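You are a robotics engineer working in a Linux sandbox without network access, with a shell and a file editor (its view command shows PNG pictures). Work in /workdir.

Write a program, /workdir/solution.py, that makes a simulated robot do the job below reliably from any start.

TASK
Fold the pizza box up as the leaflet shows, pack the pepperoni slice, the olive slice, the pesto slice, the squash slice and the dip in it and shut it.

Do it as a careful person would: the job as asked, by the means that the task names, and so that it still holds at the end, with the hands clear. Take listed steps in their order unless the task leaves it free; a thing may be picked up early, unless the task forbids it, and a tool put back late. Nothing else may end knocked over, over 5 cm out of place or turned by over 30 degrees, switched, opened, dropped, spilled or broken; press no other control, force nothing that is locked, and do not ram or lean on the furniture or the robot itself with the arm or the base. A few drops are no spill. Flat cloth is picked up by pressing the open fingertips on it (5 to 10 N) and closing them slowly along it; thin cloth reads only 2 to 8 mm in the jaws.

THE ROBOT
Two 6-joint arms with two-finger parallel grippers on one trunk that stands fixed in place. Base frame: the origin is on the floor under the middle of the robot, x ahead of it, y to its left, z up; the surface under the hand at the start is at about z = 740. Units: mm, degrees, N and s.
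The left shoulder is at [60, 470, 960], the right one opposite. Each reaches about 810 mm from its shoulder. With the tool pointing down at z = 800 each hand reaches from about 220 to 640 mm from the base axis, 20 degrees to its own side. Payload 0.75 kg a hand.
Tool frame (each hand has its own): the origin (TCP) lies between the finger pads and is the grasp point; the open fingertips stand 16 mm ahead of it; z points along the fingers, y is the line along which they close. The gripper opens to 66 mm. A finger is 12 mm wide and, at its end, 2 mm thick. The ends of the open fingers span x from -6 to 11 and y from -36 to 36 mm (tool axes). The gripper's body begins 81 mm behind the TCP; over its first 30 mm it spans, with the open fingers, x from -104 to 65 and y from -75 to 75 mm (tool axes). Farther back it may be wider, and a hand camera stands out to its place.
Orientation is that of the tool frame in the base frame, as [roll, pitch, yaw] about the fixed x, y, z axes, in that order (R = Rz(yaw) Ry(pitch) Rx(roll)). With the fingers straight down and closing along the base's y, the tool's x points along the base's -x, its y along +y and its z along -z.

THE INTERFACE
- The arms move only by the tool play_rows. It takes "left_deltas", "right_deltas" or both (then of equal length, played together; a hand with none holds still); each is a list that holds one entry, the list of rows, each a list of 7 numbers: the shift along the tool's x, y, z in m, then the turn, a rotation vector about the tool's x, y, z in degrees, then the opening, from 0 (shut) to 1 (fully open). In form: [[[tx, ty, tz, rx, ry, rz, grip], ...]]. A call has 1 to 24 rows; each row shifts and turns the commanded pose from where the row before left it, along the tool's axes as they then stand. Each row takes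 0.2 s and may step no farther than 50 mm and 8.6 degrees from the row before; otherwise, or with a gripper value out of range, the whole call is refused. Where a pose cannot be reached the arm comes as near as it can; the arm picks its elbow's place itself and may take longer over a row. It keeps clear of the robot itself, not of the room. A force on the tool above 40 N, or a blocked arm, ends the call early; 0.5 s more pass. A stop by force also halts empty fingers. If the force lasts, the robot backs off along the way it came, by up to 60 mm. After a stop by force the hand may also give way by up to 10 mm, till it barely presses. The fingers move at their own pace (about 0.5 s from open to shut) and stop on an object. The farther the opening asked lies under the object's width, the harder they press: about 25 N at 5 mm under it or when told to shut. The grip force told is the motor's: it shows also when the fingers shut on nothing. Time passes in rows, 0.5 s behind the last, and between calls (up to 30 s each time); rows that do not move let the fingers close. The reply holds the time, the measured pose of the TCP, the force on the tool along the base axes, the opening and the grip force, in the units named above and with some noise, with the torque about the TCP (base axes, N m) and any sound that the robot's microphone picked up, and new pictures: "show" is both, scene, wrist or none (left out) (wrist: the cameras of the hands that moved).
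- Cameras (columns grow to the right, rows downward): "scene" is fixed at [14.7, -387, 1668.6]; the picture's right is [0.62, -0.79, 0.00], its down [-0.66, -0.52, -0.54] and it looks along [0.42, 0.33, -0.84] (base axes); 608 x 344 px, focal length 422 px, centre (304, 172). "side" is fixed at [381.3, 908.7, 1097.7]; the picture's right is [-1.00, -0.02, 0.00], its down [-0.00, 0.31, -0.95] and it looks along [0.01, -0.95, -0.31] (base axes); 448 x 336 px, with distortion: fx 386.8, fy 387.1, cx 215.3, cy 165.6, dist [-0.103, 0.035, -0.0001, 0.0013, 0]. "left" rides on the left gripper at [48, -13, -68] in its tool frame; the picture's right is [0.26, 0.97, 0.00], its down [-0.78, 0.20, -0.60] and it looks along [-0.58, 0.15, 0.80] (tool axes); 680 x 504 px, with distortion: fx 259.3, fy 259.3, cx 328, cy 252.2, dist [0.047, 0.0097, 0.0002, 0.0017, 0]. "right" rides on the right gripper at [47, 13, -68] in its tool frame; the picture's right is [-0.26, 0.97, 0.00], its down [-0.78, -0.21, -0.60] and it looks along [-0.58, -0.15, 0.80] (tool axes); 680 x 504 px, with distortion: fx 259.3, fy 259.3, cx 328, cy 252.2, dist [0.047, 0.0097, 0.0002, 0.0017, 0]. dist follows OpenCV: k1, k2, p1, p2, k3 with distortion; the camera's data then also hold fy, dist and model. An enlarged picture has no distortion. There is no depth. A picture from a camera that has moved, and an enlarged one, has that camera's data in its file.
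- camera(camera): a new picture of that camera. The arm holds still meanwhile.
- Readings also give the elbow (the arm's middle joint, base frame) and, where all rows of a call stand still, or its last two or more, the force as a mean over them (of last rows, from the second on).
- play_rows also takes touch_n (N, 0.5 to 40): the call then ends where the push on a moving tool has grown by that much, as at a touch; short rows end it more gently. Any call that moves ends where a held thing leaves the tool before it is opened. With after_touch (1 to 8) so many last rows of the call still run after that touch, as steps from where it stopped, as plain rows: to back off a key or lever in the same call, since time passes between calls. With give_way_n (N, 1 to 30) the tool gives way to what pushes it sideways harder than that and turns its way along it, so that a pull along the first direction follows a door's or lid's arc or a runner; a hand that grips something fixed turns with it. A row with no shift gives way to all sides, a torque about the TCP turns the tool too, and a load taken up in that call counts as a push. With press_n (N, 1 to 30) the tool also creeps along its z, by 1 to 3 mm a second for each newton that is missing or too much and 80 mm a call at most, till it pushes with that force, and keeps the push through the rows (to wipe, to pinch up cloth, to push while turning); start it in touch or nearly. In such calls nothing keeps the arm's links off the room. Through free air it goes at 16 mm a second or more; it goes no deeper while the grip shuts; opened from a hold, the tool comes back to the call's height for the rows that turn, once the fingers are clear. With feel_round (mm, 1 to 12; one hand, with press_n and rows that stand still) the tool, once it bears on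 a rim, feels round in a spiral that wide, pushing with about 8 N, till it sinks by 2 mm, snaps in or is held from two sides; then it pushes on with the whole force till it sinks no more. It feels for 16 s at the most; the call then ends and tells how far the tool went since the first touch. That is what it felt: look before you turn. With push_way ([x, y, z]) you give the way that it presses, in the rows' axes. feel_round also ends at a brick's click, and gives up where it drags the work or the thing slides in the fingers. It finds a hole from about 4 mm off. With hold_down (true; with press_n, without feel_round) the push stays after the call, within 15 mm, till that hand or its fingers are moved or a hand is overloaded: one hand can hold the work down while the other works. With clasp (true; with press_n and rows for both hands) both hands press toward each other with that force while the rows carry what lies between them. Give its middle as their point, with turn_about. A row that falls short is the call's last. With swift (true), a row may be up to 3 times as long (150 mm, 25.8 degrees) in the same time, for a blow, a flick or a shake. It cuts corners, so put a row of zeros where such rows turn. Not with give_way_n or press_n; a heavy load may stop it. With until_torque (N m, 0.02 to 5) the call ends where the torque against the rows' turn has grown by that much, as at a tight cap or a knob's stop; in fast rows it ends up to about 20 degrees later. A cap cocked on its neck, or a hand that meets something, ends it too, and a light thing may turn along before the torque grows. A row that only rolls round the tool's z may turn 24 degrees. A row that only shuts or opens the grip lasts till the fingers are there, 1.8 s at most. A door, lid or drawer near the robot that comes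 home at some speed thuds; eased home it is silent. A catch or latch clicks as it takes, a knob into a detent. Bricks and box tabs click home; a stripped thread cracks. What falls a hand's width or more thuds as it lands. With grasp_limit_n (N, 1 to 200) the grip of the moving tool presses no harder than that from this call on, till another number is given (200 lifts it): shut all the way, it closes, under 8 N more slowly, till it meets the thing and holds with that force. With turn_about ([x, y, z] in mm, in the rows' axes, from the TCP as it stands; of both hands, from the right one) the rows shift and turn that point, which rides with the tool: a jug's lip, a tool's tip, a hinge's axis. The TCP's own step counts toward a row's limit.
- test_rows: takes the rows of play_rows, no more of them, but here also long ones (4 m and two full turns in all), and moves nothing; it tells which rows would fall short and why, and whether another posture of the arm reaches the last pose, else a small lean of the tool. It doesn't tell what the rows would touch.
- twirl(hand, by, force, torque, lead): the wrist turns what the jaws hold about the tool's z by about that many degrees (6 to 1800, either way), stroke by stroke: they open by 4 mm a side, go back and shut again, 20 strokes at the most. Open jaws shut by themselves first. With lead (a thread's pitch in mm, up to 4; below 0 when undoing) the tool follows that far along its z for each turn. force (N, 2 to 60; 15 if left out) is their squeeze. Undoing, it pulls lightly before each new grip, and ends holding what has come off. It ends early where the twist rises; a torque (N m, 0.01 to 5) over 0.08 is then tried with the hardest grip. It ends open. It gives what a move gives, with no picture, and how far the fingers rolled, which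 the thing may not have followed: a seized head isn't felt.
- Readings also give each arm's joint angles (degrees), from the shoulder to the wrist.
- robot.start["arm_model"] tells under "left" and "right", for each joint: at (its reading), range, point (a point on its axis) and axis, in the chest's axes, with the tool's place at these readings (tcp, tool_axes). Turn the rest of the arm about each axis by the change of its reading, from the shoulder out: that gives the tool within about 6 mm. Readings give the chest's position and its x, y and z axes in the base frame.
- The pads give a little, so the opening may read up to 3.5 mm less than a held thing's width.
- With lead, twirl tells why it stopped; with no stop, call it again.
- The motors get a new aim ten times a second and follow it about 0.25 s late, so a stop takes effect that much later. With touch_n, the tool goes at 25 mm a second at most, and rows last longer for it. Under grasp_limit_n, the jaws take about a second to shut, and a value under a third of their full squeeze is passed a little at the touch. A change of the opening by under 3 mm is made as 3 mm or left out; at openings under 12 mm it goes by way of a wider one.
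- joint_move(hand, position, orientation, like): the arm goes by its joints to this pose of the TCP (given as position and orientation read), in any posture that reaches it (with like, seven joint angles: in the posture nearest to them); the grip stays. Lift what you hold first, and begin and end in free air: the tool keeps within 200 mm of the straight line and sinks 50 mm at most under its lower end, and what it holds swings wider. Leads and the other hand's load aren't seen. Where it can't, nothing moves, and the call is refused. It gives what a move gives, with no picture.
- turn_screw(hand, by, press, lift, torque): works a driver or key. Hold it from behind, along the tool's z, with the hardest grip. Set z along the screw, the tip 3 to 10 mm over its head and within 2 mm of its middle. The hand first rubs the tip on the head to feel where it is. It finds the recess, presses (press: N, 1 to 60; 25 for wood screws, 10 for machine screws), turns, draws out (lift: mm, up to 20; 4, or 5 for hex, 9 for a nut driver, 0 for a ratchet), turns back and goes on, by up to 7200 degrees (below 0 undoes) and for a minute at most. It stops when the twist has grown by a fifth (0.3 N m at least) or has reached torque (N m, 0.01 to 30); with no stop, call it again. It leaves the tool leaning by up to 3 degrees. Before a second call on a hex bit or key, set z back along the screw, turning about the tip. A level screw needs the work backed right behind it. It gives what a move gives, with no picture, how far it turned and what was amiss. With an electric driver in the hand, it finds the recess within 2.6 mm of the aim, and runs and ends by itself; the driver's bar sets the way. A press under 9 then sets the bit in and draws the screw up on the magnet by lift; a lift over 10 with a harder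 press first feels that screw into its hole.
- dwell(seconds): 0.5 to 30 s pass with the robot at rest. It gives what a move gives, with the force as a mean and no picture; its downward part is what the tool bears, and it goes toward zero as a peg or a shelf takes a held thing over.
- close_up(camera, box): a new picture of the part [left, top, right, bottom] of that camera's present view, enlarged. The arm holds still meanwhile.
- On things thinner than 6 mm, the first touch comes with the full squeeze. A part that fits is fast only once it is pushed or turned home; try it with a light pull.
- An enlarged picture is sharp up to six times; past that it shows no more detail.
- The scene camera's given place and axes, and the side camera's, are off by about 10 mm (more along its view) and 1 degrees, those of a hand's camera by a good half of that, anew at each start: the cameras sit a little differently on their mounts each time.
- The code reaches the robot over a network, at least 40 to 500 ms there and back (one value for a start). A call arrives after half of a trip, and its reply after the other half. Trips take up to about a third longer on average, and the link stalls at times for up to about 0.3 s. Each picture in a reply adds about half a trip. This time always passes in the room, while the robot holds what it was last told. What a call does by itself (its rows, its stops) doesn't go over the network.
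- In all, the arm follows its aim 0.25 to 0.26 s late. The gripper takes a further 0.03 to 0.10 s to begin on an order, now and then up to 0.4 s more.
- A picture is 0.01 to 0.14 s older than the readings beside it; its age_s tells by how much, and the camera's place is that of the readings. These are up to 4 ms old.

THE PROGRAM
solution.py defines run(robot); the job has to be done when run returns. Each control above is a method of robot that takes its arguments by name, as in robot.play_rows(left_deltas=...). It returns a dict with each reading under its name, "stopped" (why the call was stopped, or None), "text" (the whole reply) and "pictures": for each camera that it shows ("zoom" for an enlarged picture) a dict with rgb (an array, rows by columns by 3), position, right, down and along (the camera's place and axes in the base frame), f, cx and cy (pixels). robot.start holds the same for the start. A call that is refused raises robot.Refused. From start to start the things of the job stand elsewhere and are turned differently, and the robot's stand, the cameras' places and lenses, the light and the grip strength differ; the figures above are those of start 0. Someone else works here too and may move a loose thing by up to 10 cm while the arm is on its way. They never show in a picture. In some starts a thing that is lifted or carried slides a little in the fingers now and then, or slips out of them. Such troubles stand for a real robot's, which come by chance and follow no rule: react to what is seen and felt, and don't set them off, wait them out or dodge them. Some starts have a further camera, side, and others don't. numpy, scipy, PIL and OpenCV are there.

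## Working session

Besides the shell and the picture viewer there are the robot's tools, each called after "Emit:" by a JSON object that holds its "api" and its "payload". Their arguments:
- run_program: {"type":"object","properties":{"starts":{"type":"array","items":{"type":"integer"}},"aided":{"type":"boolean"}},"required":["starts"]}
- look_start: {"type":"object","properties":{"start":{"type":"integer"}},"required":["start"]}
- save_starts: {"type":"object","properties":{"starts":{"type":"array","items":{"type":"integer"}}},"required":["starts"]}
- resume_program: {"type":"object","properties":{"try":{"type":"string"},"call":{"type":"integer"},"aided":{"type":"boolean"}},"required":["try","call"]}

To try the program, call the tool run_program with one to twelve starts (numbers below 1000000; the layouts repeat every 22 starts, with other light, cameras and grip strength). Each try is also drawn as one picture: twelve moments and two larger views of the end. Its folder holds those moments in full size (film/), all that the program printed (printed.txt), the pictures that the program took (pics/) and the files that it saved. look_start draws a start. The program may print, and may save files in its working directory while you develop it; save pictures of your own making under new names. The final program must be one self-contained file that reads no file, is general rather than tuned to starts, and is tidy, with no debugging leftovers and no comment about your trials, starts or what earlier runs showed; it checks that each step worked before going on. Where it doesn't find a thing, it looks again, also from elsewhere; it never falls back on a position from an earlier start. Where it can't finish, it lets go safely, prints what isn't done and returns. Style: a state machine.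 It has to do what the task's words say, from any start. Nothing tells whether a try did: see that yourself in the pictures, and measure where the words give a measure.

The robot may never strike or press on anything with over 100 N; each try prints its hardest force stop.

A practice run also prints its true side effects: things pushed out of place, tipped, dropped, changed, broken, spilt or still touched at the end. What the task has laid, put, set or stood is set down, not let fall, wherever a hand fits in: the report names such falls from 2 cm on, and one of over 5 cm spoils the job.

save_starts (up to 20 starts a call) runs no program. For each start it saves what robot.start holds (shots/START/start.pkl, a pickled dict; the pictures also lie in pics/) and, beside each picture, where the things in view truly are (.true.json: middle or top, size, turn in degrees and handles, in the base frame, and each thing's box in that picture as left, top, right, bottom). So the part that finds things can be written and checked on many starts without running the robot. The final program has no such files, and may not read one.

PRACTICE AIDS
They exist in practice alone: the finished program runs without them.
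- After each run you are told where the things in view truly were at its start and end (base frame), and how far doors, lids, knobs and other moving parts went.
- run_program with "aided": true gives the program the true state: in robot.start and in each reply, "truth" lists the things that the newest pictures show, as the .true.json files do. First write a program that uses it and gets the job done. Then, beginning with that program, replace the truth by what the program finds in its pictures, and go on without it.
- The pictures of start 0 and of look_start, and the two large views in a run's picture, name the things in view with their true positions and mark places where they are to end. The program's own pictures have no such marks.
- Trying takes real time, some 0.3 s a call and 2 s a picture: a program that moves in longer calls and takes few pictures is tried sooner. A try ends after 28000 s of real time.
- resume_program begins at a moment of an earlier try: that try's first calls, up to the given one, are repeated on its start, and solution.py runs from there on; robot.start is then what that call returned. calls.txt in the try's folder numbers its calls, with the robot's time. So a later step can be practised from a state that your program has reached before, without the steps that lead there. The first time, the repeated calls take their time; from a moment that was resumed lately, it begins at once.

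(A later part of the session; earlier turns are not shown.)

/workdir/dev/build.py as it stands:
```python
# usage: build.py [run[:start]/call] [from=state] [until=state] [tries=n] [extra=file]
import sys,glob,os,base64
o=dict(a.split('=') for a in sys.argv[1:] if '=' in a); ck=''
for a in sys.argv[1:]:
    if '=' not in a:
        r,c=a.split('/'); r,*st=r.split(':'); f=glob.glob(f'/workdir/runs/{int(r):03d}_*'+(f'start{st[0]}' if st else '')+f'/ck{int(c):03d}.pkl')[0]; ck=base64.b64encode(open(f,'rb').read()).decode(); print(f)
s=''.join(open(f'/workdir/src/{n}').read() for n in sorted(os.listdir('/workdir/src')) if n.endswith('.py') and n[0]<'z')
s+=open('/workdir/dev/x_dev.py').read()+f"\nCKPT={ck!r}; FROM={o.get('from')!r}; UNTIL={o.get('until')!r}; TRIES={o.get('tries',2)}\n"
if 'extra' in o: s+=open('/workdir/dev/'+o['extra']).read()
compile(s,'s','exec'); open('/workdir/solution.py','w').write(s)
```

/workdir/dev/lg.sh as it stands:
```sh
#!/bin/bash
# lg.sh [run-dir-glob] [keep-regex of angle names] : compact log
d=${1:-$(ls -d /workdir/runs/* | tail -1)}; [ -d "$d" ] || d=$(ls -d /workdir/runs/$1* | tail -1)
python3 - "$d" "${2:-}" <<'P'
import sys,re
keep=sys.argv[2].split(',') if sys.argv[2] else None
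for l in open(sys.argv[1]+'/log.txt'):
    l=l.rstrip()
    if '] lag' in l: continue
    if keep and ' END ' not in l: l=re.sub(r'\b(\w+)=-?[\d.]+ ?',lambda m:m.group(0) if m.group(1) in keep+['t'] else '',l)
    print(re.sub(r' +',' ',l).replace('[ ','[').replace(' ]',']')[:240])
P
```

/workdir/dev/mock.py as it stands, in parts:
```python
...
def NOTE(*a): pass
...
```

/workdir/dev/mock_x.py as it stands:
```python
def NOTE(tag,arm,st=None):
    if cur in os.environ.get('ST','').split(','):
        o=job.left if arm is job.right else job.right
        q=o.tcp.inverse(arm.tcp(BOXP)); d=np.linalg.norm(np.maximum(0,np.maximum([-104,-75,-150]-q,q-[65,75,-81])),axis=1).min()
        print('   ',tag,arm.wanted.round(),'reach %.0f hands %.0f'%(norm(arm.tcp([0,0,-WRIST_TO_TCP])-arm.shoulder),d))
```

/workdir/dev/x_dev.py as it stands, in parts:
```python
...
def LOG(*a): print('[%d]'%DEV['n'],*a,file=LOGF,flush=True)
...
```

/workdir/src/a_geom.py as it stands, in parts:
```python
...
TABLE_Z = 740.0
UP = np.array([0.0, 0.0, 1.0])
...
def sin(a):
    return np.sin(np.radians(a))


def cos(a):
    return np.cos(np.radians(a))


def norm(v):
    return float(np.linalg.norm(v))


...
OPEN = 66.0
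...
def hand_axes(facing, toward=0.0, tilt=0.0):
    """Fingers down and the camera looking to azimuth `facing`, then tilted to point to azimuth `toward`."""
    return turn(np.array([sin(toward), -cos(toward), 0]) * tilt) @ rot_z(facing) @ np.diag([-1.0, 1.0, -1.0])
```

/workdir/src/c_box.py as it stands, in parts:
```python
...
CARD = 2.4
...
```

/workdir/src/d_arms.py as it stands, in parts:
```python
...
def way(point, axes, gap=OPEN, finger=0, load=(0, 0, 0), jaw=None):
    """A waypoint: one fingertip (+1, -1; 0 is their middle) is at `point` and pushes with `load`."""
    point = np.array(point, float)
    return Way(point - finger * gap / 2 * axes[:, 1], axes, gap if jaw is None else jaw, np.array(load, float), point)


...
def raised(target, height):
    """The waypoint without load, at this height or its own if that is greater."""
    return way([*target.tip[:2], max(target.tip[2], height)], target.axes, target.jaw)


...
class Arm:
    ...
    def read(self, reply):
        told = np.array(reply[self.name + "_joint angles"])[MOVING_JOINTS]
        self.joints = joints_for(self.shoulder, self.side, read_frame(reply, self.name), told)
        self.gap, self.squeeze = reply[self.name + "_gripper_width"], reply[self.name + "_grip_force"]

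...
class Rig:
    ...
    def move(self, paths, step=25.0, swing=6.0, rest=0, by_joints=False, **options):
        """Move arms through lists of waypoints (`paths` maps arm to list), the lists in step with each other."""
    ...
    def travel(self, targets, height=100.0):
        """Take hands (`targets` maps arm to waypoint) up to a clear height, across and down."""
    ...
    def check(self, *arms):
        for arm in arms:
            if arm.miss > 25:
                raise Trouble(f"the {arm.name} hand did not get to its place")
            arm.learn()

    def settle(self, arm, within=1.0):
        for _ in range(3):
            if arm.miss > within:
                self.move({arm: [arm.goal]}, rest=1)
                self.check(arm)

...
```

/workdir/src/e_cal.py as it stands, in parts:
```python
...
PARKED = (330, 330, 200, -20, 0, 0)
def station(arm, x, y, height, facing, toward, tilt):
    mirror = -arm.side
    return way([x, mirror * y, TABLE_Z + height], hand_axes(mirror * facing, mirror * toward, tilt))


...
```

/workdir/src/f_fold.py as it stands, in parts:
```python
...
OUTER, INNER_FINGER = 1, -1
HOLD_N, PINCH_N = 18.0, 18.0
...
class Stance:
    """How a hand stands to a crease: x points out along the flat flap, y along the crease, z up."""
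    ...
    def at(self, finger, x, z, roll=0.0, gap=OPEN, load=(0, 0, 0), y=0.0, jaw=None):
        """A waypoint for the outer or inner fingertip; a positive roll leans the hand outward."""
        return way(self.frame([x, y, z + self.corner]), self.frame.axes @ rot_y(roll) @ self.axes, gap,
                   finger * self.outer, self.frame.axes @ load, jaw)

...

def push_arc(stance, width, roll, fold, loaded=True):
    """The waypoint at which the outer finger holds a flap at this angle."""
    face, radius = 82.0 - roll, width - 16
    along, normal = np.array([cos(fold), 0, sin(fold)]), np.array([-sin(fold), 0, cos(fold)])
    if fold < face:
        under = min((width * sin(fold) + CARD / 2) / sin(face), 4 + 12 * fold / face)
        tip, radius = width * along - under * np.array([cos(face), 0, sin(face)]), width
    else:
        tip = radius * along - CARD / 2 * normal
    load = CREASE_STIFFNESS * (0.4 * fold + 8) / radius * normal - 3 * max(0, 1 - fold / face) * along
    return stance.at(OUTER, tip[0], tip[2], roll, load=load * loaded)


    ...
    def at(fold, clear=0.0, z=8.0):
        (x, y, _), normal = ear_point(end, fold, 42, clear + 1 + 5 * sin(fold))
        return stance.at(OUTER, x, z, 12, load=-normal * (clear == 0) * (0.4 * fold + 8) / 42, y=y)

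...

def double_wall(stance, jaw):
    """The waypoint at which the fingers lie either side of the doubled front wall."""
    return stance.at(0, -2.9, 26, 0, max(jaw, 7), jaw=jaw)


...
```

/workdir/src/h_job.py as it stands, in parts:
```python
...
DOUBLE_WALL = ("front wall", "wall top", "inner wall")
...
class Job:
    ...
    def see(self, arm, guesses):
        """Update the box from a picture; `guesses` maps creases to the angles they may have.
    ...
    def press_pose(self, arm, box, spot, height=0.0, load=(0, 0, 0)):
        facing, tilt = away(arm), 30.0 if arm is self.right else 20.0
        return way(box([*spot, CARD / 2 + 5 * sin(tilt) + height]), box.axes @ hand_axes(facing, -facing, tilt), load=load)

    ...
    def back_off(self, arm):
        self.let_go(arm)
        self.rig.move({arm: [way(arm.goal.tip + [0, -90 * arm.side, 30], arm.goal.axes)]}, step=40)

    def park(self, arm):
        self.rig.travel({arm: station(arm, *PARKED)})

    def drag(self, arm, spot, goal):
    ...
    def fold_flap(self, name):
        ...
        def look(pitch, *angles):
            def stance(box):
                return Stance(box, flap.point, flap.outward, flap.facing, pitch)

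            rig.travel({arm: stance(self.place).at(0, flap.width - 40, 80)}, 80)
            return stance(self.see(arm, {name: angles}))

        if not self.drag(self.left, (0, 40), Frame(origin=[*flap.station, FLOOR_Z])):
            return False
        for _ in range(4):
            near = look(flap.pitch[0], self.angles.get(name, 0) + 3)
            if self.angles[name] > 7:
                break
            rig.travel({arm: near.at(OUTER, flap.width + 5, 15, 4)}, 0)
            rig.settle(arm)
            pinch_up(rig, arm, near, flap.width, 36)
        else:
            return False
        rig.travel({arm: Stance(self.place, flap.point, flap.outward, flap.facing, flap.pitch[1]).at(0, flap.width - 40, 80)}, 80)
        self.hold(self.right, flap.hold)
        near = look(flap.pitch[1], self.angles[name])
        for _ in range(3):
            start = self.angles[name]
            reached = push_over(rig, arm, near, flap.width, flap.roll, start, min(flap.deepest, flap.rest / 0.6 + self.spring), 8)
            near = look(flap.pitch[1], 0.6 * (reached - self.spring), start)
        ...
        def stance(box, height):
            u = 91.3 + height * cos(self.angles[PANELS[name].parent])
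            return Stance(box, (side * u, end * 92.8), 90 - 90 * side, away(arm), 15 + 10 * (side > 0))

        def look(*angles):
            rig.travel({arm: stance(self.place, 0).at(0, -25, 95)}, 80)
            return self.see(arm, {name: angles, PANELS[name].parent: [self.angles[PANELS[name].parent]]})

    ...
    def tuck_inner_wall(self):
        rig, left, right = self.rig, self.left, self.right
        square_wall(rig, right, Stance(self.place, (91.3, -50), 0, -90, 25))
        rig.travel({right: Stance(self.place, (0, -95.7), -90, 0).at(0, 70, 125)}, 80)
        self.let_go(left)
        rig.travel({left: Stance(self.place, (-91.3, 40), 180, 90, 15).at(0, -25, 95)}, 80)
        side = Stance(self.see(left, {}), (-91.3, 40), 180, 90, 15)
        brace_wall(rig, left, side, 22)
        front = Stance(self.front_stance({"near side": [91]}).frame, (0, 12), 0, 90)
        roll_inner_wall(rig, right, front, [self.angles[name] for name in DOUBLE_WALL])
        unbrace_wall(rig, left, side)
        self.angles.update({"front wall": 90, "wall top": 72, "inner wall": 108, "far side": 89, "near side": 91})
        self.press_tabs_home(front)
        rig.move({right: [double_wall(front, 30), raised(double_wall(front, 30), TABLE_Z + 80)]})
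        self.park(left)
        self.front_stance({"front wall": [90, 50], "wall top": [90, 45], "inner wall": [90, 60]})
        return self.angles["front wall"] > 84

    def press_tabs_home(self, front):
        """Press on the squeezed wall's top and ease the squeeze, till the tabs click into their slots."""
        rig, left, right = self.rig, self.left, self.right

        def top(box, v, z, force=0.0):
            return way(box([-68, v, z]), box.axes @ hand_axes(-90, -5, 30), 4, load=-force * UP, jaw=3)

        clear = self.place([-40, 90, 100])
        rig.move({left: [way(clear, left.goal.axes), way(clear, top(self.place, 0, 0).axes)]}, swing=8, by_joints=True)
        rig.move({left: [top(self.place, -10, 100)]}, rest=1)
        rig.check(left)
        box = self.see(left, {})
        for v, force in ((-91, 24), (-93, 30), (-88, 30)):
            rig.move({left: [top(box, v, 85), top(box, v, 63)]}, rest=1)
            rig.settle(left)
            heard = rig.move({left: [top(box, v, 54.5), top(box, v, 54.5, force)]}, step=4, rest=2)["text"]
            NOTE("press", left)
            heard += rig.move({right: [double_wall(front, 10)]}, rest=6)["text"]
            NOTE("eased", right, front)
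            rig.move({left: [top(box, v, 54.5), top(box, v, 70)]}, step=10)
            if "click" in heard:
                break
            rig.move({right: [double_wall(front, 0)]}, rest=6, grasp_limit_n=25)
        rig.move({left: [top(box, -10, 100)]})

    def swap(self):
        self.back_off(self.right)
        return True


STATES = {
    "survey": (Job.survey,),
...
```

```bash
cd /workdir; dev/lg.sh "" fw,wt,iw,nw,fw,lf,lid,bw,fs,ns
```

```text
[281] STATE inner wall t=617
[283] square o [-0.9 0.3 29.5] i [-60.7 0. 29.2] miss [0.7 0.1 -0.7] gap 59.8 2.9 F [21. 18. -8.] | iw=8.6 wt=6.5 ns=80.3 fs=91.7 fw=43.6 
[288] see l 119 142 [401.4 69.2] -0.4 fs=78 ns=80 iw=10 wt=5 fw=44 | T ([404.0, 65.0], 0.0, 0) iw=8.6 wt=6.5 ns=80.3 fw=43.5 
[291] brace o [2.2 -2.2 7.3] i [-53.3 -2.1 0.5] miss [1.1 -2.1 -0.4] gap 55.9 7.0 F [-2. 0. 26.] | iw=8.6 wt=6.5 ns=91.7 fw=43.2 
[293] see r 46 47 [401.1 67.6] -0.2 fs=78 ns=91 iw=10 wt=5 fw=43 | T ([404.0, 65.0], 0.0, 0) iw=8.6 wt=6.5 ns=91.7 fw=43.2 
[305] wrap o [19.5 3.4 24.4] i [-8.8 3.9 26.2] miss [7.3 3.6 -2.1] gap 28.4 3.5 F [-9. -6. 2.] | iw=92.4 wt=77.9 ns=91.5 fs=88.5 fw=89 
[306] home o [2.7 0.3 25.1] i [-4.3 0.4 25.] miss [2.1 0.4 -1.] gap 7.0 25.2 F [-11. -16. 6.] | iw=109.4 wt=70.8 ns=91.7 fs=88.4 fw=89.9 
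[311] see l 79 104 [401.4 68.3] -0.8 fs=88 ns=91 iw=108 wt=72 fw=91 | T ([405.0, 66.0], -1.0, 0) iw=109.8 wt=70.3 ns=91.6 fs=88.5 fw=90 
[316] press [330.6 -21.3 794.8] miss [-1.6 0.7 -1.8] gap 0.2 0.1 F [2. -8. 27.] | iw=109.8 wt=70.3 ns=91.6 fs=88.5 fw=90 
[317] eased o [1.6 0.6 24.6] i [-8.1 0.7 24.6] miss [-0.4 0.6 -1.4] gap 9.7 0.3 F [3. 2. 3.] | iw=107.5 wt=71.1 ns=88.5 fs=88.5 fw=90.2 
[323] press [332. -23.4 794.9] miss [-0.2 0.6 -1.7] gap 0.0 0.0 F [-0. 4. 33.] | iw=108.6 wt=71.6 ns=88.6 fs=88.6 fw=90.4 
[324] TEXT ['heard: click, click']
[324] eased o [0.9 -0.6 23.9] i [-8.8 -0.5 23.9] miss [-1. -0.5 -2.1] gap 9.7 0.0 F [-5. -6. 2.] | iw=88.5 wt=90.9 ns=89.3 fs=89.3 fw=90.6 
[330] see r 33 33 [403.3 69.3] -0.6 fs=88 ns=91 iw=90 wt=90 fw=125 | T ([405.0, 68.0], -1.0, 0) iw=88.3 wt=90.9 ns=89.4 fs=89.4 fw=89.4 
[330] END inner wall True nbe=84.5 iw=88.3 fbe=84.1 wt=90.9 ns=89.4 fs=89.4 fw=89.4 ffe=89.6 nfe=89.6 ([405.0, 68.0], -1.0, 0)
[330] STATE near wing t=715
[332] see l 143 154 [401.6 71.6] -0.7 fs=90 ns=89 iw=90 wt=90 fw=125 | T ([405.0, 68.0], -1.0, 0) iw=88.3 wt=90.9 ns=89.4 fs=89.4 fw=89.4 
[334] hold [400.7 112.8 743.3] miss [-1.4 1.2 -0.5] gap 66.0 0.1 F [-4. 3. 14.] | iw=88.3 wt=90.9 ns=89.4 fs=89.4 fw=89.4 
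[338] see l 126 155 [410.9 -61.5] -0.3 fs=90 ns=89 iw=90 wt=90 fw=125 | T ([414.0, -64.0], 0.0, 0) iw=88.3 wt=90.9 ns=89.4 fs=89.4 fw=89.4 
[341] see l 247 341 [410.3 -62.] -0.3 fs=91 ns=88 iw=90 wt=90 fw=125 nw=1 | T ([414.0, -64.0], 0.0, 0) iw=88.3 wt=90.9 ns=89.4 fw=89.4 
[346] scan o [44. 0.2 1.3] i [-13. 0.4 1.1] miss [1.4 0.3 -0.2] gap 57.0 8.8 F [-11. 9. 25.] | iw=88.3 wt=90.9 ns=89.4 fw=89.4 nw=2.5
[347] pinch o [28.5 0.5 22.9] i [-13.1 0.4 1.5] miss [-3.7 0.5 -2.] gap 46.8 0.0 F [-7. 5. 18.] | iw=88.3 wt=90.9 ns=89.4 fw=89.4 
[350] see l 252 343 [411.9 -63.6] -0.5 fs=91 ns=87 iw=90 wt=90 fw=125 nw=0 | T ([416.0, -66.0], -1.0, 0) iw=88.3 wt=90.9 ns=89.4 fw=89.4 
[353] scan o [44.1 0.8 0.9] i [-12. 1.3 1.] miss [2. 1. -0.4] gap 56.1 8.7 F [-10. 8. 23.] | iw=88.3 wt=90.9 ns=89.4 fw=89.4 nw=2.4
[354] pinch o [29.2 1.6 22.4] i [-11.8 1.2 1.3] miss [-3.2 1.4 -2.3] gap 46.1 0.2 F [-7. 6. 18.] | iw=88.3 wt=90.9 ns=89.4 fw=89.4 
[357] see l 257 345 [412.8 -64.7] -0.8 fs=91 ns=86 iw=90 wt=90 fw=125 nw=0 | T ([417.0, -67.0], -1.0, 0) iw=88.3 wt=90.9 ns=89.4 fw=89.4 
[360] scan o [44. 0.2 1.2] i [-11.9 0.6 1.1] miss [2. 0.4 -0.2] gap 55.9 9.0 F [-12. 10. 28.] | iw=88.3 wt=90.9 ns=89.4 fw=89.4 nw=2.7
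[361] pinch o [28.9 0.9 22.7] i [-11.6 0.6 1.6] miss [-3.3 0.7 -2.] gap 45.7 0.0 F [-6. 5. 19.] | iw=88.3 wt=90.9 ns=89.4 fw=89.4 
[364] see l 260 345 [414. -65.4] -0.9 fs=91 ns=87 iw=90 wt=90 fw=125 nw=1 | T ([418.0, -68.0], -1.0, 0) iw=88.3 wt=90.9 ns=89.4 fw=89.4 
[366] scan o [43.9 0. 0.6] i [-10.3 0.6 0.9] miss [2.7 0.3 -0.6] gap 54.2 9.4 F [-10. 7. 24.] | iw=88.3 wt=90.9 ns=89.4 fw=89.4 nw=2.2
[367] pinch o [29. 0.7 22.3] i [-10.2 0.6 1.4] miss [-3.4 0.7 -2.3] gap 44.4 0.0 F [-6. 4. 16.] | iw=88.3 wt=90.9 ns=89.4 fw=89.4 
[368] END near wing False nbe=84.5 iw=88.3 fbe=84.1 wt=90.9 ns=89.4 fs=89.4 fw=89.4 ffe=89.6 nfe=89.6 ([419.0, -69.0], -1.0, 0)
```

```bash
cd /workdir; grep -h -E "scan|pinch" runs/022_start8/log.txt runs/024_start8/log.txt | cut -c1-150 | head; ls runs/037_start8/ck*; cat > dev/x2.py <<'E'

VAR=[dict(lim=5),dict(lim=10),dict(lim=3),dict(lim=16)]
def pinch_up(rig, arm, stance, width, angle):
    V=VAR.pop(0); LOG(V)
    table, down = -CARD / 2, np.array([0, 0, -1.0])
    path = [stance.at(OUTER, width + 3.5, table, 3.5), stance.at(OUTER, width + 3.5, table, 3.5, load=4 * down),
            stance.at(OUTER, width, table, 3.5, load=4 * down), stance.at(OUTER, width, table, 3.5, load=PINCH_N * down)]
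    for k in range(1, 8):
        roll, jaw = 3.5 - 0.55 * k, OPEN - 2.4 * k
        gap = max(jaw, 58)
        path.append(stance.at(OUTER, width - 1, max(table, CARD / 2 - gap * sin(roll)), roll, gap, PINCH_N * down, jaw=jaw))
    rig.move({arm: path}, step=6, rest=1, grasp_limit_n=10)
    NOTE("scan", arm, stance)
    back, gap = arm.gap - width, arm.gap
    for fold in np.arange(4.0, angle + 1, 4.0):
        x, z = back + width * cos(fold), width * sin(fold)
        roll = -np.degrees(np.arctan2(z, x))
        rig.move({arm: [stance.at(INNER_FINGER, -back, CARD / 2, roll, np.hypot(x, z), 13 * down, jaw=gap - 10)]}, grasp_limit_n=V['lim'])
        NOTE("pinch%d"%fold, arm, stance)
        if arm.gap<gap-8: break
    rig.move({arm: [stance.at(INNER_FINGER, -back, CARD / 2, roll, gap, jaw=arm.goal.jaw),
                    stance.at(INNER_FINGER, -back, 4, roll), stance.at(INNER_FINGER, -back, 35, roll / 2)]}, step=15, swing=8)
E
cd dev; python3 build.py 37/330 tries=1 extra=x2.py until="near wing"
```

```text
[105]   pinch o [35.3  0.9 24.6] i [-4.5  0.6  0.9] miss [-1.1  0.7 -2.8] gap 46.4 0.1 F [-9.  9. 22.] | ffe=-4
[112]   pinch o [36.4  1.2 24.1] i [-3.4  1.1  0.7] miss [ 0.   1.2 -3.3] gap 46.1 0.1 F [-9.  8. 22.] | ffe=-4
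[118]   pinch o [36.5  1.9 25. ] i [-4.4  1.9  1. ] miss [-0.4  1.9 -2.6] gap 47.4 0.0 F [-8.  7. 21.] | ffe=-4
[126]   pinch o [36.5  1.5 24.1] i [-3.2  1.3  0.6] miss [ 0.1  1.4 -3.3] gap 46.1 0.0 F [-8.  8. 20.] | ffe=-4
[145]   pinch o [41.   0.4 27.5] i [-3.4  0.5  1. ] miss [ 2.3  0.5 -1.4] gap 51.7 5.4 F [-13.  12.  26.] | ffe=-4 ns=35
[267]   scan o [51.3  0.   0. ] i [-5.3  1.5  0.1] miss [ 1.1  0.7 -1. ] gap 56.6 8.1 F [ -8. -13.  21.] | nbe=84 fbe=84 nfe=92 ns=80 wt=2 iw=1 ffe=90
[268]   pinch o [38.2  0.4 32.2] i [-4.7  0.7  0.7] miss [-0.8  0.6 -1.1] gap 53.2 3.9 F [-11. -16.  20.] | nbe=84 fbe=84 nfe=102 ns=80 wt=19 iw=23 ff
runs/037_start8/ck281.pkl
runs/037_start8/ck330.pkl
runs/037_start8/ck368.pkl
/workdir/runs/037_start8/ck330.pkl
```

Emit:
{"api": "resume_program", "payload": {"try": "037_start8", "call": 330, "aided": true}}

```text
start 8: the program ran to its end; ended at 811 s after 53 calls; force stops 0; side effects: none; picture: runs/038_start8/film.png
truly, at the start (base frame, mm): pizza box middle [355.0, 49.0, 741.0], turned 3.0 degrees; pepperoni slice middle [326.0, -290.0, 759.0], turned -89.0 degrees; pizza box inside top [355.0, 50.0, 742.0], turned 3.0 degrees; olive slice middle [332.0, -380.0, 759.0], turned -88.0 degrees; pesto slice middle [434.0, -284.0, 759.0], turned -84.0 degrees; squash slice middle [440.0, -374.0, 759.0], turned -88.0 degrees; dip middle [539.0, -323.0, 760.0], turned -87.0 degrees; pizza box left front ear middle [245.0, -78.0, 741.0], turned to -0.0 degrees (shut 90.0, open 0.0); pizza box front wall middle [361.0, -72.0, 741.0], turned to -0.0 degrees (shut 90.0, open 0.0); pizza box left side middle [239.0, 44.0, 741.0], turned to 0.0 degrees (shut 90.0, open 0.0); pizza box wall top middle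 [362.0, -100.0, 741.0], turned to -0.0 degrees (shut 90.0, open 0.0); pizza box inner wall middle [363.0, -128.0, 741.0], turned to -0.0 degrees (shut 90.0, open 0.0); pizza box right front ear middle [477.0, -68.0, 741.0], turned to -0.0 degrees (shut 90.0, open 0.0); pizza box right side middle [472.0, 54.0, 741.0], turned to 0.0 degrees (shut 90.0, open 0.0); pizza box left back ear middle [234.0, 164.0, 741.0], turned to 0.0 degrees (shut 90.0, open 0.0); pizza box back wall middle [350.0, 170.0, 741.0], turned to -0.0 degrees (shut 90.0, open 0.0)
truly, at the end (base frame, mm): pizza box middle [419.0, -68.0, 741.0], turned -1.0 degrees; pepperoni slice middle [326.0, -290.0, 759.0], turned -89.0 degrees; pizza box inside top [419.0, -67.0, 743.0], turned -1.0 degrees; olive slice middle [332.0, -380.0, 759.0], turned -88.0 degrees; pesto slice middle [434.0, -284.0, 759.0], turned -84.0 degrees; squash slice middle [440.0, -374.0, 759.0], turned -88.0 degrees; dip middle [539.0, -323.0, 760.0], turned -87.0 degrees; pizza box left lid wing middle [317.0, 175.0, 747.0], turned to 16.1 degrees (shut 90.0, open 0.0); pizza box wall top middle [418.0, -161.0, 792.0], turned to 90.9 degrees (shut 90.0, open 0.0); pizza box lid middle [424.0, 169.0, 741.0], turned to 0.0 degrees (shut 90.0, open 0.0); pizza box inner wall middle [418.0, -158.0, 767.0], turned to 88.3 degrees (shut 90.0, open 0.0); pizza box lid flap middle [426.0, 281.0, 741.0], turned to 0.1 degrees (shut 90.0, open 0.0); pizza box front wall middle [418.0, -164.0, 767.0], turned to 89.4 degrees (shut 90.0, open 0.0); pizza box left front ear middle [355.0, -160.0, 767.0], turned to 89.6 degrees (shut 90.0, open 0.0); pizza box left side middle [328.0, -67.0, 767.0], turned to 89.4 degrees (shut 90.0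, open 0.0); pizza box right front ear middle [480.0, -162.0, 767.0], turned to 89.6 degrees (shut 90.0, open 0.0)
truly, parts that move: pizza box left front ear turns from 90 (shut) to 0 (open) degrees: -0 at the start, -0 to 91.6 on the way, 89.6 at the end; pizza box front wall turns from 90 (shut) to 0 (open) degrees: -0 at the start, -0 to 90.7 on the way, 89.4 at the end; pizza box left side turns from 90 (shut) to 0 (open) degrees: 0 at the start, 0 to 91.7 on the way, 89.4 at the end; pizza box wall top turns from 90 (shut) to 0 (open) degrees: -0 at the start, -0 to 90.9 on the way, 90.9 at the end; pizza box inner wall turns from 90 (shut) to 0 (open) degrees: -0 at the start, -0 to 109.9 on the way, 88.3 at the end; pizza box right front ear turns from 90 (shut) to 0 (open) degrees: -0 at the start, -0 to 96.6 on the way, 89.6 at the end; pizza box right side turns from 90 (shut) to 0 (open) degrees: 0 at the start, 0 to 91.7 on the way, 89.4 at the end; pizza box left back ear turns from 90 (shut) to 0 (open) degrees: 0 at the start, 0 to 84.5 on the way, 84.5 at the end
FAILED near wing
calls 383 wt=90.9 fw=89.4 iw=88.3 ffe=89.6 nfe=89.6 nw=16.1 fs=89.4 ns=89.4 nbe=84.5 fbe=84.1
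```

```bash
cd /workdir; dev/lg.sh "" nw,lf,lid,bw | tail -n +5
```

```text
[341] see l 259 344 [410.6 -62.8] 0.4 nw=1 | T ([415.0, -65.0], 0.0, 0) 
[344] {'lim': 5}
[345] scan o [44. 0.5 1.6] i [-13.1 0.9 1.3] miss [1.4 0.7 0.1] gap 57.1 8.9 F [-10. 8. 23.] | nw=2.7 
[346] pinch4 o [44. 0.2 4.5] i [-13.1 0.6 1.4] miss [-0. 0.4 0.2] gap 57.1 5.9 F [-5. 4. 15.] | nw=6.6 
[347] pinch8 o [43.4 0.4 7.4] i [-13.3 0.7 1.4] miss [-0.3 0.5 0.1] gap 57.0 5.7 F [-6. 4. 16.] | nw=10.5 
[348] pinch12 o [39.4 0.4 9.7] i [-12.8 0.7 1.3] miss [-1.8 0.6 -0.3] gap 52.9 0.2 F [-4. 3. 14.] | 
[349] pinch16 o [33.9 0.1 11.1] i [-11.9 0.4 1.4] miss [-3.7 0.2 -1.] gap 46.8 0.1 F [-3. 2. 12.] | 
[352] see l 255 340 [411.3 -62.9] 0.1 nw=0 | T ([415.0, -66.0], 0.0, 0) 
[353] {'lim': 10}
[354] scan o [43.8 -0.2 1.2] i [-11.2 0.5 1.2] miss [2.2 0.2 -0.2] gap 55.1 11.3 F [-11. 8. 26.] | nw=2.6 
[355] pinch4 o [43.9 -0.2 3.8] i [-11.2 0.4 1.2] miss [-0.1 0.1 -0.2] gap 55.1 10.7 F [-3. 4. 18.] | nw=6.2 
[356] pinch8 o [43.5 -0.1 7.1] i [-10.9 0.4 1.4] miss [-0.1 0.2 0.] gap 54.7 10.6 F [-7. 5. 20.] | nw=10.3 
[357] pinch12 o [42.8 0. 10.] i [-11.1 0.6 1.4] miss [-0.2 0.3 -0.] gap 54.6 9.3 F [-6. 5. 18.] | nw=14.5 
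[358] pinch16 o [41.8 0.1 12.9] i [-11.2 0.6 1.5] miss [-0.4 0.4 -0.1] gap 54.2 8.5 F [-7. 4. 18.] | nw=18.5 
[359] pinch20 o [33. 0.3 13.1] i [-9.9 0.5 1.5] miss [-3.6 0.4 -1.4] gap 44.5 0.0 F [-2. 2. 14.] | nw=3.2 
[362] see l 261 348 [412.2 -64.] -0.4 nw=3 | T ([416.0, -66.0], 0.0, 0) nw=3.2 
[363] {'lim': 3}
[364] scan o [44. 1.1 1.1] i [-11.9 1.5 0.9] miss [1.9 1.3 -0.4] gap 55.9 7.7 F [-11. 7. 24.] | nw=5.8 
[365] pinch4 o [44.1 1.1 4.2] i [-11.7 1.5 1.1] miss [0.1 1.3 -0.1] gap 55.9 3.5 F [-3. 2. 14.] | nw=10.1 
[366] pinch8 o [43.7 1.1 7.] i [-11.9 1.5 1.] miss [-0. 1.3 -0.2] gap 55.9 4.4 F [-4. 2. 16.] | nw=13.4 
[367] pinch12 o [42.6 1.1 9.7] i [-11.8 1.5 1.] miss [-0.3 1.3 -0.5] gap 55.1 0.1 F [-4. 3. 15.] | nw=4 
[368] pinch16 o [35. 1. 11.1] i [-10.1 1.3 1.3] miss [-2.8 1.1 -1.1] gap 46.1 0.2 F [-3. 3. 12.] | nw=3.9 
[371] see l 245 342 [412.1 -63.2] -0.6 nw=5 | T ([416.0, -66.0], -1.0, 0) nw=3.9 
[372] {'lim': 16}
[373] scan o [43.7 0.4 0.9] i [-12.2 0.9 1.1] miss [1.7 0.6 -0.4] gap 55.9 9.2 F [-10. 8. 25.] | nw=6 
[374] pinch4 o [43.6 0.2 3.8] i [-12.1 0.7 1.1] miss [-0.4 0.5 -0.3] gap 55.8 14.5 F [-5. 3. 17.] | nw=10 
[375] pinch8 o [42.9 0.3 6.8] i [-12.2 0.7 1.3] miss [-0.6 0.5 -0.2] gap 55.3 12.2 F [-7. 4. 18.] | nw=14.2 
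[376] pinch12 o [42.4 0.4 9.7] i [-7.2 0.6 1.4] miss [2. 0.5 -0.2] gap 50.3 14.2 F [-7. 3. 17.] | nw=17.9 
[377] pinch16 o [41.8 0.3 12.] i [-7.2 0.6 1.4] miss [2. 0.4 -0.6] gap 50.2 11.5 F [-7. 4. 17.] | nw=21.4 
[378] pinch20 o [40.8 0.6 14.5] i [-7.1 0.8 1.2] miss [2. 0.7 -0.9] gap 49.8 10.9 F [-9. 6. 19.] | nw=25.2 
[379] pinch24 o [39.8 0.5 17.1] i [-7.2 0.7 1.5] miss [2.1 0.6 -0.9] gap 49.5 10.0 F [-9. 6. 20.] | nw=28.8 
[380] pinch28 o [38.3 0.6 19.3] i [-7.4 0.8 1.3] miss [1.9 0.7 -1.3] gap 49.1 8.5 F [-11. 8. 21.] | nw=32.6 
[381] pinch32 o [37. 0.7 22.1] i [-7.3 0.9 1.5] miss [2. 0.8 -1.] gap 48.8 7.9 F [-12. 8. 21.] | nw=36.7 
[382] pinch36 o [35.3 0.6 24.] i [-7.6 0.8 1.3] miss [1.9 0.7 -1.5] gap 48.5 6.3 F [-13. 9. 23.] | nw=40.2 
[383] END near wing False wt=90.9 fw=89.4 iw=88.3 ffe=89.6 nfe=89.6 nw=16.1 fs=89.4 ns=89.4 nbe=84.5 fbe=84.1 ([419.0, -68.0], -1.0, 0)
```

```bash
cd /workdir
python3 - <<'E'
s=open('src/f_fold.py').read()
a=s.index('def pinch_up'); b=s.index('def push_arc')
s=s[:a]+'''def pinch_up(rig, arm, stance, width, angle, squeeze):
    """Lift a flat flap by its edge, against the other fingertip pressed down behind the crease.

    The outer fingertip starts on the table; the hand rolls its weight onto the inner one while it closes.
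    """
    table, down, span = -CARD / 2, np.array([0, 0, -1.0]), min(OPEN, width + 15.7)
    rig.travel({arm: stance.at(OUTER, width + 5, 15, 4, span)}, 0)
    rig.settle(arm)
    path = [stance.at(OUTER, width + out, table, 3.5, span, force * down)
            for out, force in ((3.5, 0), (3.5, 4), (0, 4), (0, PINCH_N))]
    for k in range(1, 8):
        roll, jaw = 3.5 - 0.55 * k, span - 2.4 * k
        gap = max(jaw, span - 8)
        path.append(stance.at(OUTER, width - 1, max(table, CARD / 2 - gap * sin(roll)), roll, gap, PINCH_N * down, jaw=jaw))
    rig.move({arm: path}, step=6, rest=1, grasp_limit_n=10)
    NOTE("scan", arm, stance)
    back, gap = arm.gap - width, arm.gap
    if arm.squeeze > 3:
        path = []
        for fold in np.arange(4.0, angle + 1, 4.0):
            x, z = back + width * cos(fold), width * sin(fold)
            roll = -np.degrees(np.arctan2(z, x))
            path.append(stance.at(INNER_FINGER, -back, CARD / 2, roll, np.hypot(x, z), (8 + squeeze) * down, jaw=gap - 12))
        rig.move({arm: path}, grasp_limit_n=squeeze)
        NOTE("pinch%d" % squeeze, arm, stance)
    rig.move({arm: [stance.at(INNER_FINGER, -back, CARD / 2, roll, gap, jaw=arm.goal.jaw),
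                    stance.at(INNER_FINGER, -back, 4, roll), stance.at(INNER_FINGER, -back, 35, roll / 2)]}, step=15, swing=8)


def pinch_force(attempt, raised_by):
    """A flat edge slips from a light squeeze and pops out of a hard one; a raised edge takes a firm one."""
    return 12 if raised_by > 2.5 else (7, 10, 5, 12)[attempt % 4]


'''+s[b:]
open('src/f_fold.py','w').write(s)
h=open('src/h_job.py').read()
h=h.replace('''        for _ in range(4):
            near = look(flap.pitch[0], self.angles.get(name, 0) + 3)
            if self.angles[name] > 7:
                break
            rig.travel({arm: near.at(OUTER, flap.width + 5, 15, 4)}, 0)
            rig.settle(arm)
            pinch_up(rig, arm, near, flap.width, 36)
''','''        for attempt in range(7):
            near = look(flap.pitch[0], self.angles.get(name, 0) + 3)
            if self.angles[name] > 7:
                break
            pinch_up(rig, arm, near, flap.width, 36, pinch_force(attempt, self.angles[name]))
''')
h=h.replace('''        for _ in range(4):
            if self.angles.get("inner wall", 0) + self.angles.get("wall top", 0) > 7:
                break
            edge = Stance(near.frame, (53.4, 0), 0, 90, -18)
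            rig.travel({arm: edge.at(OUTER, 51.9 + 5, 15, 4)}, 0)
            rig.settle(arm)
            pinch_up(rig, arm, edge, 51.9, 42)
''','''        for attempt in range(7):
            raised_by = self.angles.get("inner wall", 0) + self.angles.get("wall top", 0)
            if raised_by > 7:
                break
            pinch_up(rig, arm, Stance(near.frame, (53.4, 0), 0, 90, -18), 51.9, 42, pinch_force(attempt, raised_by))
''')
a=h.index('        self.press_tabs_home(front)'); b=h.index('    def swap(self)')
h=h[:a]+'''        self.press_tabs_home(front)
        rig.move({right: [double_wall(front, 30), raised(double_wall(front, 30), TABLE_Z + 80)]})
        self.back_off(right)
        self.see(left, {"front wall": [90, 50], "wall top": [90, 45], "inner wall": [90, 60]})
        if self.angles["front wall"] < 80:
            return False
        self.angles.update(dict.fromkeys(DOUBLE_WALL + ("far side", "near side", "far front ear", "near front ear"), 90))
        return True

    def press_tabs_home(self, front):
        """Press on the squeezed wall's top and ease the squeeze, till the tabs click into their slots."""
        rig, left, right = self.rig, self.left, self.right

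        def top(box, v, z, force=0.0):
            return way(box([-68, v, z]), box.axes @ hand_axes(-90, -5, 30), 4, load=-force * UP, jaw=3)

        clear = self.place([-40, 90, 100])
        rig.move({left: [way(clear, left.goal.axes), way(clear, top(self.place, 0, 0).axes)]}, swing=8, by_joints=True)
        rig.move({left: [top(self.place, -10, 100)]}, rest=1)
        rig.check(left)
        box = self.see(left, {})
        for v in (-91, -93, -88):
            rig.move({left: [top(box, v, 85), top(box, v, 63)]}, rest=1)
            rig.settle(left)
            heard = rig.move({left: [top(box, v, 54.5), top(box, v, 54.5, 27)]}, step=4, rest=2)["text"]
            NOTE("press", left)
            for jaw in (5, 9):
                if "click" not in heard:
                    heard += rig.move({right: [double_wall(front, jaw)]}, rest=6)["text"]
                    NOTE("eased", right, front)
            rig.move({left: [top(box, v, 54.5), top(box, v, 70)]}, step=10)
            if "click" in heard:
                break
            rig.move({right: [double_wall(front, 0)]}, rest=6, grasp_limit_n=25)
        rig.move({left: [top(box, -10, 100)]})

'''+h[b:]
open('src/h_job.py','w').write(h)
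E
cd dev; python3 build.py 24/281 from="inner wall" tries=1
```

```text
/workdir/runs/024_start8/ck281.pkl
```

Emit:
{"api": "resume_program", "payload": {"try": "024_start8", "call": 281, "aided": true}}

```text
start 8: the program ran to its end; ended at 728 s after 53 calls; force stops 1, the hardest at 40 N; side effects: none; picture: runs/039_start8/film.png
truly, at the start (base frame, mm): pizza box middle [355.0, 49.0, 741.0], turned 3.0 degrees; pepperoni slice middle [326.0, -290.0, 759.0], turned -89.0 degrees; pizza box inside top [355.0, 50.0, 742.0], turned 3.0 degrees; olive slice middle [332.0, -380.0, 759.0], turned -88.0 degrees; pesto slice middle [434.0, -284.0, 759.0], turned -84.0 degrees; squash slice middle [440.0, -374.0, 759.0], turned -88.0 degrees; dip middle [539.0, -323.0, 760.0], turned -87.0 degrees; pizza box left front ear middle [245.0, -78.0, 741.0], turned to -0.0 degrees (shut 90.0, open 0.0); pizza box front wall middle [361.0, -72.0, 741.0], turned to -0.0 degrees (shut 90.0, open 0.0); pizza box left side middle [239.0, 44.0, 741.0], turned to 0.0 degrees (shut 90.0, open 0.0); pizza box wall top middle [362.0, -100.0, 741.0], turned to -0.0 degrees (shut 90.0, open 0.0); pizza box inner wall middle [363.0, -128.0, 741.0], turned to -0.0 degrees (shut 90.0, open 0.0); pizza box right front ear middle [477.0, -68.0, 741.0], turned to -0.0 degrees (shut 90.0, open 0.0); pizza box right side middle [472.0, 54.0, 741.0], turned to 0.0 degrees (shut 90.0, open 0.0); pizza box left back ear middle [234.0, 164.0, 741.0], turned to 0.0 degrees (shut 90.0, open 0.0); pizza box back wall middle [350.0, 170.0, 741.0], turned to -0.0 degrees (shut 90.0, open 0.0)
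truly, at the end (base frame, mm): pizza box middle [417.0, -66.0, 741.0], turned 1.0 degrees; pepperoni slice middle [326.0, -290.0, 759.0], turned -89.0 degrees; pizza box inside top [416.0, -65.0, 743.0], turned 1.0 degrees; olive slice middle [332.0, -380.0, 759.0], turned -88.0 degrees; pesto slice middle [434.0, -284.0, 759.0], turned -84.0 degrees; squash slice middle [440.0, -374.0, 759.0], turned -88.0 degrees; dip middle [539.0, -323.0, 760.0], turned -87.0 degrees; pizza box wall top middle [419.0, -159.0, 792.0], turned to 90.9 degrees (shut 90.0, open 0.0); pizza box left back ear middle [351.0, 28.0, 766.0], turned to 84.5 degrees (shut 90.0, open 0.0); pizza box right back ear middle [478.0, 31.0, 767.0], turned to 84.1 degrees (shut 90.0, open 0.0); pizza box inner wall middle [419.0, -156.0, 767.0], turned to 88.3 degrees (shut 90.0, open 0.0); pizza box front wall middle [419.0, -162.0, 767.0], turned to 89.5 degrees (shut 90.0, open 0.0); pizza box back wall middle [414.0, 55.0, 741.0], turned to -0.0 degrees (shut 90.0, open 0.0); pizza box right front ear middle [481.0, -158.0, 767.0], turned to 89.6 degrees (shut 90.0, open 0.0); pizza box left side middle [326.0, -68.0, 767.0], turned to 90.8 degrees (shut 90.0, open 0.0); pizza box right side middle [508.0, -64.0, 767.0], turned to 89.4 degrees (shut 90.0, open 0.0)
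truly, parts that move: pizza box left front ear turns from 90 (shut) to 0 (open) degrees: -0 at the start, -0 to 91.4 on the way, 89.6 at the end; pizza box front wall turns from 90 (shut) to 0 (open) degrees: -0 at the start, -0 to 90.7 on the way, 89.5 at the end; pizza box left side turns from 90 (shut) to 0 (open) degrees: 0 at the start, 0 to 91.7 on the way, 90.8 at the end; pizza box wall top turns from 90 (shut) to 0 (open) degrees: -0 at the start, -0 to 91.3 on the way, 90.9 at the end; pizza box inner wall turns from 90 (shut) to 0 (open) degrees: -0 at the start, -0 to 109.9 on the way, 88.3 at the end; pizza box right front ear turns from 90 (shut) to 0 (open) degrees: -0 at the start, -0 to 96.7 on the way, 89.6 at the end; pizza box right side turns from 90 (shut) to 0 (open) degrees: 0 at the start, 0 to 91.7 on the way, 89.4 at the end; pizza box left back ear turns from 90 (shut) to 0 (open) degrees: 0 at the start, 0 to 84.5 on the way, 84.5 at the end
EXC near wing Trouble('a move was cut short: stopped in row 3 (left hand): the force on the tool passed its limit at 40 N (the readings are from after the stop) (hand on the other arm); the commanded pose is now th
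calls 334 nbe=84.5 iw=88.3 fbe=84.1 wt=90.9 ns=90.8 fs=89.4 fw=89.5 ffe=89.6 nfe=89.6
```

```bash
cd /workdir; dev/lg.sh "" fw,wt,iw,nw,lf,lid,bw | tail -n +6
```

```text
[305] wrap o [15.2 3.6 24.9] i [-8.2 3.9 26.3] miss [5.5 3.8 -1.8] gap 23.5 4.5 F [-5. -1. 3.] | iw=98.3 wt=74.4 fw=89.2 
[306] home o [2.6 2.6 25.9] i [-4.4 2.6 25.9] miss [2. 2.6 -0.1] gap 7.0 25.2 F [-9. -14. 6.] | iw=109.4 wt=70.8 fw=89.9 
[311] see l 82 106 [400.6 67.4] -1.1 iw=108 wt=72 fw=91 | T ([404.0, 65.0], -1.0, 0) iw=109.8 wt=70.4 fw=90 
[316] press [328.1 -22.1 795.1] miss [-2.7 0.4 -1.] gap 0.9 0.0 F [3. -12. 32.] | iw=109.3 wt=70.8 fw=89.9 
[317] eased o [1.2 2.9 25.5] i [-5.8 2.9 25.4] miss [0.6 2.9 -0.6] gap 7.0 25.1 F [-2. -4. 6.] | iw=108.2 wt=72 fw=89.9 
[318] TEXT ['heard: click, click']
[318] eased o [1.6 -0.2 23.1] i [-8.3 -0.2 23.] miss [-0.4 -0.2 -2.9] gap 9.9 0.1 F [-11. -13. 3.] | iw=88.2 wt=91.3 fw=90.5 
[324] see l 79 93 [400.2 67.9] -1.1 iw=47 wt=48 fw=91 | T ([404.0, 67.0], -1.0, 0) iw=88.3 wt=90.9 fw=89.5 
[324] END inner wall True nbe=84.5 iw=88.3 fbe=84.1 wt=90.9 ns=90.8 fs=89.4 fw=89.5 ffe=89.6 nfe=89.6 ([404.0, 67.0], -1.0, 0)
[324] STATE near wing t=700
[327] see l 147 155 [400.8 71.] -0.8 iw=90 wt=90 fw=90 | T ([404.0, 67.0], -1.0, 0) iw=88.3 wt=90.9 fw=89.5 
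[329] hold [402. 113.3 743.2] miss [0.6 2.3 -0.5] gap 66.0 0.1 F [6. -3. 16.] | iw=88.3 wt=90.9 fw=89.5 
[333] see l 136 150 [414. -63.3] 1.4 iw=90 wt=90 fw=90 | T ([417.0, -66.0], 1.0, 0) iw=88.3 wt=90.9 fw=89.5 
[334] TEXT ['stops so far: 1, the hardest at 40 N', 'stopped in row 3 (left hand): the force on the tool passed its limit at 40 N (the readings are from after the stop) (hand on the other arm); the commanded pose is now the measured one']
[334] [('run', 1196), ('fold_flap', 1013), ('look', 1007), ('travel', 587), ('move', 553), ('play', 570)] Trouble('a move was cut short: stopped in row 3 (left hand): the force on the tool passed its limit at 40 N (the readings are from aft
```

```bash
cd /workdir; python3 - <<'E'
h=open('src/h_job.py').read()
h=h.replace('''            for jaw in (5, 9):
                if "click" not in heard:
                    heard += rig.move({right: [double_wall(front, jaw)]}, rest=6)["text"]
                    NOTE("eased", right, front)
''','''            for jaw, roll in ((0, -7), (10, -7), (10, 0)):
                heard += rig.move({right: [double_wall(front, jaw, roll)]}, swing=3, rest=3)["text"]
                NOTE("eased", right, front)
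''')
h=h.replace('''        self.back_off(right)
        self.see(left, {"front wall"''','''        self.park(right)
        self.see(left, {"front wall"''')
h=h.replace('''        self.rig.travel({arm: station(arm, *PARKED)})
''','''        if norm(arm.goal.tip - station(arm, *PARKED).tip) > 10:
            self.rig.travel({arm: station(arm, *PARKED)})
''')
h=h.replace('''                return True
            self.rig.travel({arm: self.press_pose(arm, self.place, spot, 110)})''','''                return True
            self.park(self.right if arm is self.left else self.left)
            self.rig.travel({arm: self.press_pose(arm, self.place, spot, 110)})''')
open('src/h_job.py','w').write(h)
s=open('src/f_fold.py').read()
s=s.replace('def double_wall(stance, jaw):','def double_wall(stance, jaw, roll=0.0):').replace('stance.at(0, -2.9, 26, 0, max(jaw, 7), jaw=jaw)','stance.at(0, -2.9, 26, roll, max(jaw, 7), jaw=jaw)')
open('src/f_fold.py','w').write(s)
E
cd dev; python3 mock.py 0 0 | tail -4;  python3 build.py 24/281 from="inner wall" tries=1
```

```text
inner wall      True miss=0 reachr=593 q6=128 q5=35 xmin=205 xmax=562 zmin=59 hands=0 rows=316 reachl=517
near wing       True miss=0 reachl=442 q6=135 q5=18 xmin=200 xmax=525 zmin=36 hands=17 rows=98 reachr=582
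far wing        True miss=0 reachl=542 q6=136 q5=43 xmin=247 xmax=611 zmin=36 hands=30 rows=83 reachr=568
lid flap        True miss=0 reachl=482 q6=135 q5=35 xmin=308 xmax=563 zmin=36 hands=84 rows=92 reachr=577
/workdir/runs/024_start8/ck281.pkl
```

Emit:
{"api": "resume_program", "payload": {"try": "024_start8", "call": 281, "aided": true}}

```text
start 8: the program ran to its end; ended at 902 s after 129 calls; force stops 0; side effects: none; picture: runs/040_start8/film.png
truly, at the start (base frame, mm): pizza box middle [355.0, 49.0, 741.0], turned 3.0 degrees; pepperoni slice middle [326.0, -290.0, 759.0], turned -89.0 degrees; pizza box inside top [355.0, 50.0, 742.0], turned 3.0 degrees; olive slice middle [332.0, -380.0, 759.0], turned -88.0 degrees; pesto slice middle [434.0, -284.0, 759.0], turned -84.0 degrees; squash slice middle [440.0, -374.0, 759.0], turned -88.0 degrees; dip middle [539.0, -323.0, 760.0], turned -87.0 degrees; pizza box left front ear middle [245.0, -78.0, 741.0], turned to -0.0 degrees (shut 90.0, open 0.0); pizza box front wall middle [361.0, -72.0, 741.0], turned to -0.0 degrees (shut 90.0, open 0.0); pizza box left side middle [239.0, 44.0, 741.0], turned to 0.0 degrees (shut 90.0, open 0.0); pizza box wall top middle [362.0, -100.0, 741.0], turned to -0.0 degrees (shut 90.0, open 0.0); pizza box inner wall middle [363.0, -128.0, 741.0], turned to -0.0 degrees (shut 90.0, open 0.0); pizza box right front ear middle [477.0, -68.0, 741.0], turned to -0.0 degrees (shut 90.0, open 0.0); pizza box right side middle [472.0, 54.0, 741.0], turned to 0.0 degrees (shut 90.0, open 0.0); pizza box left back ear middle [234.0, 164.0, 741.0], turned to 0.0 degrees (shut 90.0, open 0.0); pizza box back wall middle [350.0, 170.0, 741.0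], turned to -0.0 degrees (shut 90.0, open 0.0)
truly, at the end (base frame, mm): pizza box middle [405.0, -71.0, 741.0], turned 2.0 degrees; pepperoni slice middle [326.0, -290.0, 759.0], turned -89.0 degrees; pizza box inside top [405.0, -70.0, 743.0], turned 2.0 degrees; olive slice middle [332.0, -380.0, 759.0], turned -88.0 degrees; pesto slice middle [434.0, -284.0, 759.0], turned -84.0 degrees; squash slice middle [440.0, -374.0, 759.0], turned -88.0 degrees; dip middle [539.0, -323.0, 760.0], turned -87.0 degrees; pizza box right lid wing middle [503.0, 174.0, 741.0], turned to 0.6 degrees (shut 90.0, open 0.0); pizza box lid middle [396.0, 166.0, 741.0], turned to 0.0 degrees (shut 90.0, open 0.0); pizza box lid flap middle [391.0, 278.0, 741.0], turned to 0.1 degrees (shut 90.0, open 0.0); pizza box left lid wing middle [310.0, 166.0, 761.0], turned to 95.9 degrees (shut 90.0, open 0.0); pizza box right back ear middle [465.0, 27.0, 767.0], turned to 84.1 degrees (shut 90.0, open 0.0); pizza box back wall middle [400.0, 50.0, 741.0], turned to -0.0 degrees (shut 90.0, open 0.0); serving board middle [434.0, -329.0, 745.0], turned -87.0 degrees; pizza box wall top middle [408.0, -164.0, 792.0], turned to 91.3 degrees (shut 90.0, open 0.0); pizza box left back ear middle [337.0, 22.0, 767.0], turned to 84.5 degrees (shut 90.0, open 0.0)
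truly, parts that move: pizza box left front ear turns from 90 (shut) to 0 (open) degrees: -0 at the start, -0 to 91.4 on the way, 89.6 at the end; pizza box front wall turns from 90 (shut) to 0 (open) degrees: -0 at the start, -0 to 90.7 on the way, 89.4 at the end; pizza box left side turns from 90 (shut) to 0 (open) degrees: 0 at the start, 0 to 91.7 on the way, 89.4 at the end; pizza box wall top turns from 90 (shut) to 0 (open) degrees: -0 at the start, -0 to 91.3 on the way, 91.3 at the end; pizza box inner wall turns from 90 (shut) to 0 (open) degrees: -0 at the start, -0 to 109 on the way, 87.9 at the end; pizza box right front ear turns from 90 (shut) to 0 (open) degrees: -0 at the start, -0 to 96.6 on the way, 89.6 at the end; pizza box right side turns from 90 (shut) to 0 (open) degrees: 0 at the start, 0 to 91.7 on the way, 89.4 at the end; pizza box left back ear turns from 90 (shut) to 0 (open) degrees: 0 at the start, 0 to 84.5 on the way, 84.5 at the end
EXC far wing Trouble('the box is not where it was')
calls 410 nbe=84.5 iw=87.9 fbe=84.1 wt=91.3 ns=89.4 fs=89.4 fw=89.4 ffe=89.6 nfe=89.6 nw=95.9
```

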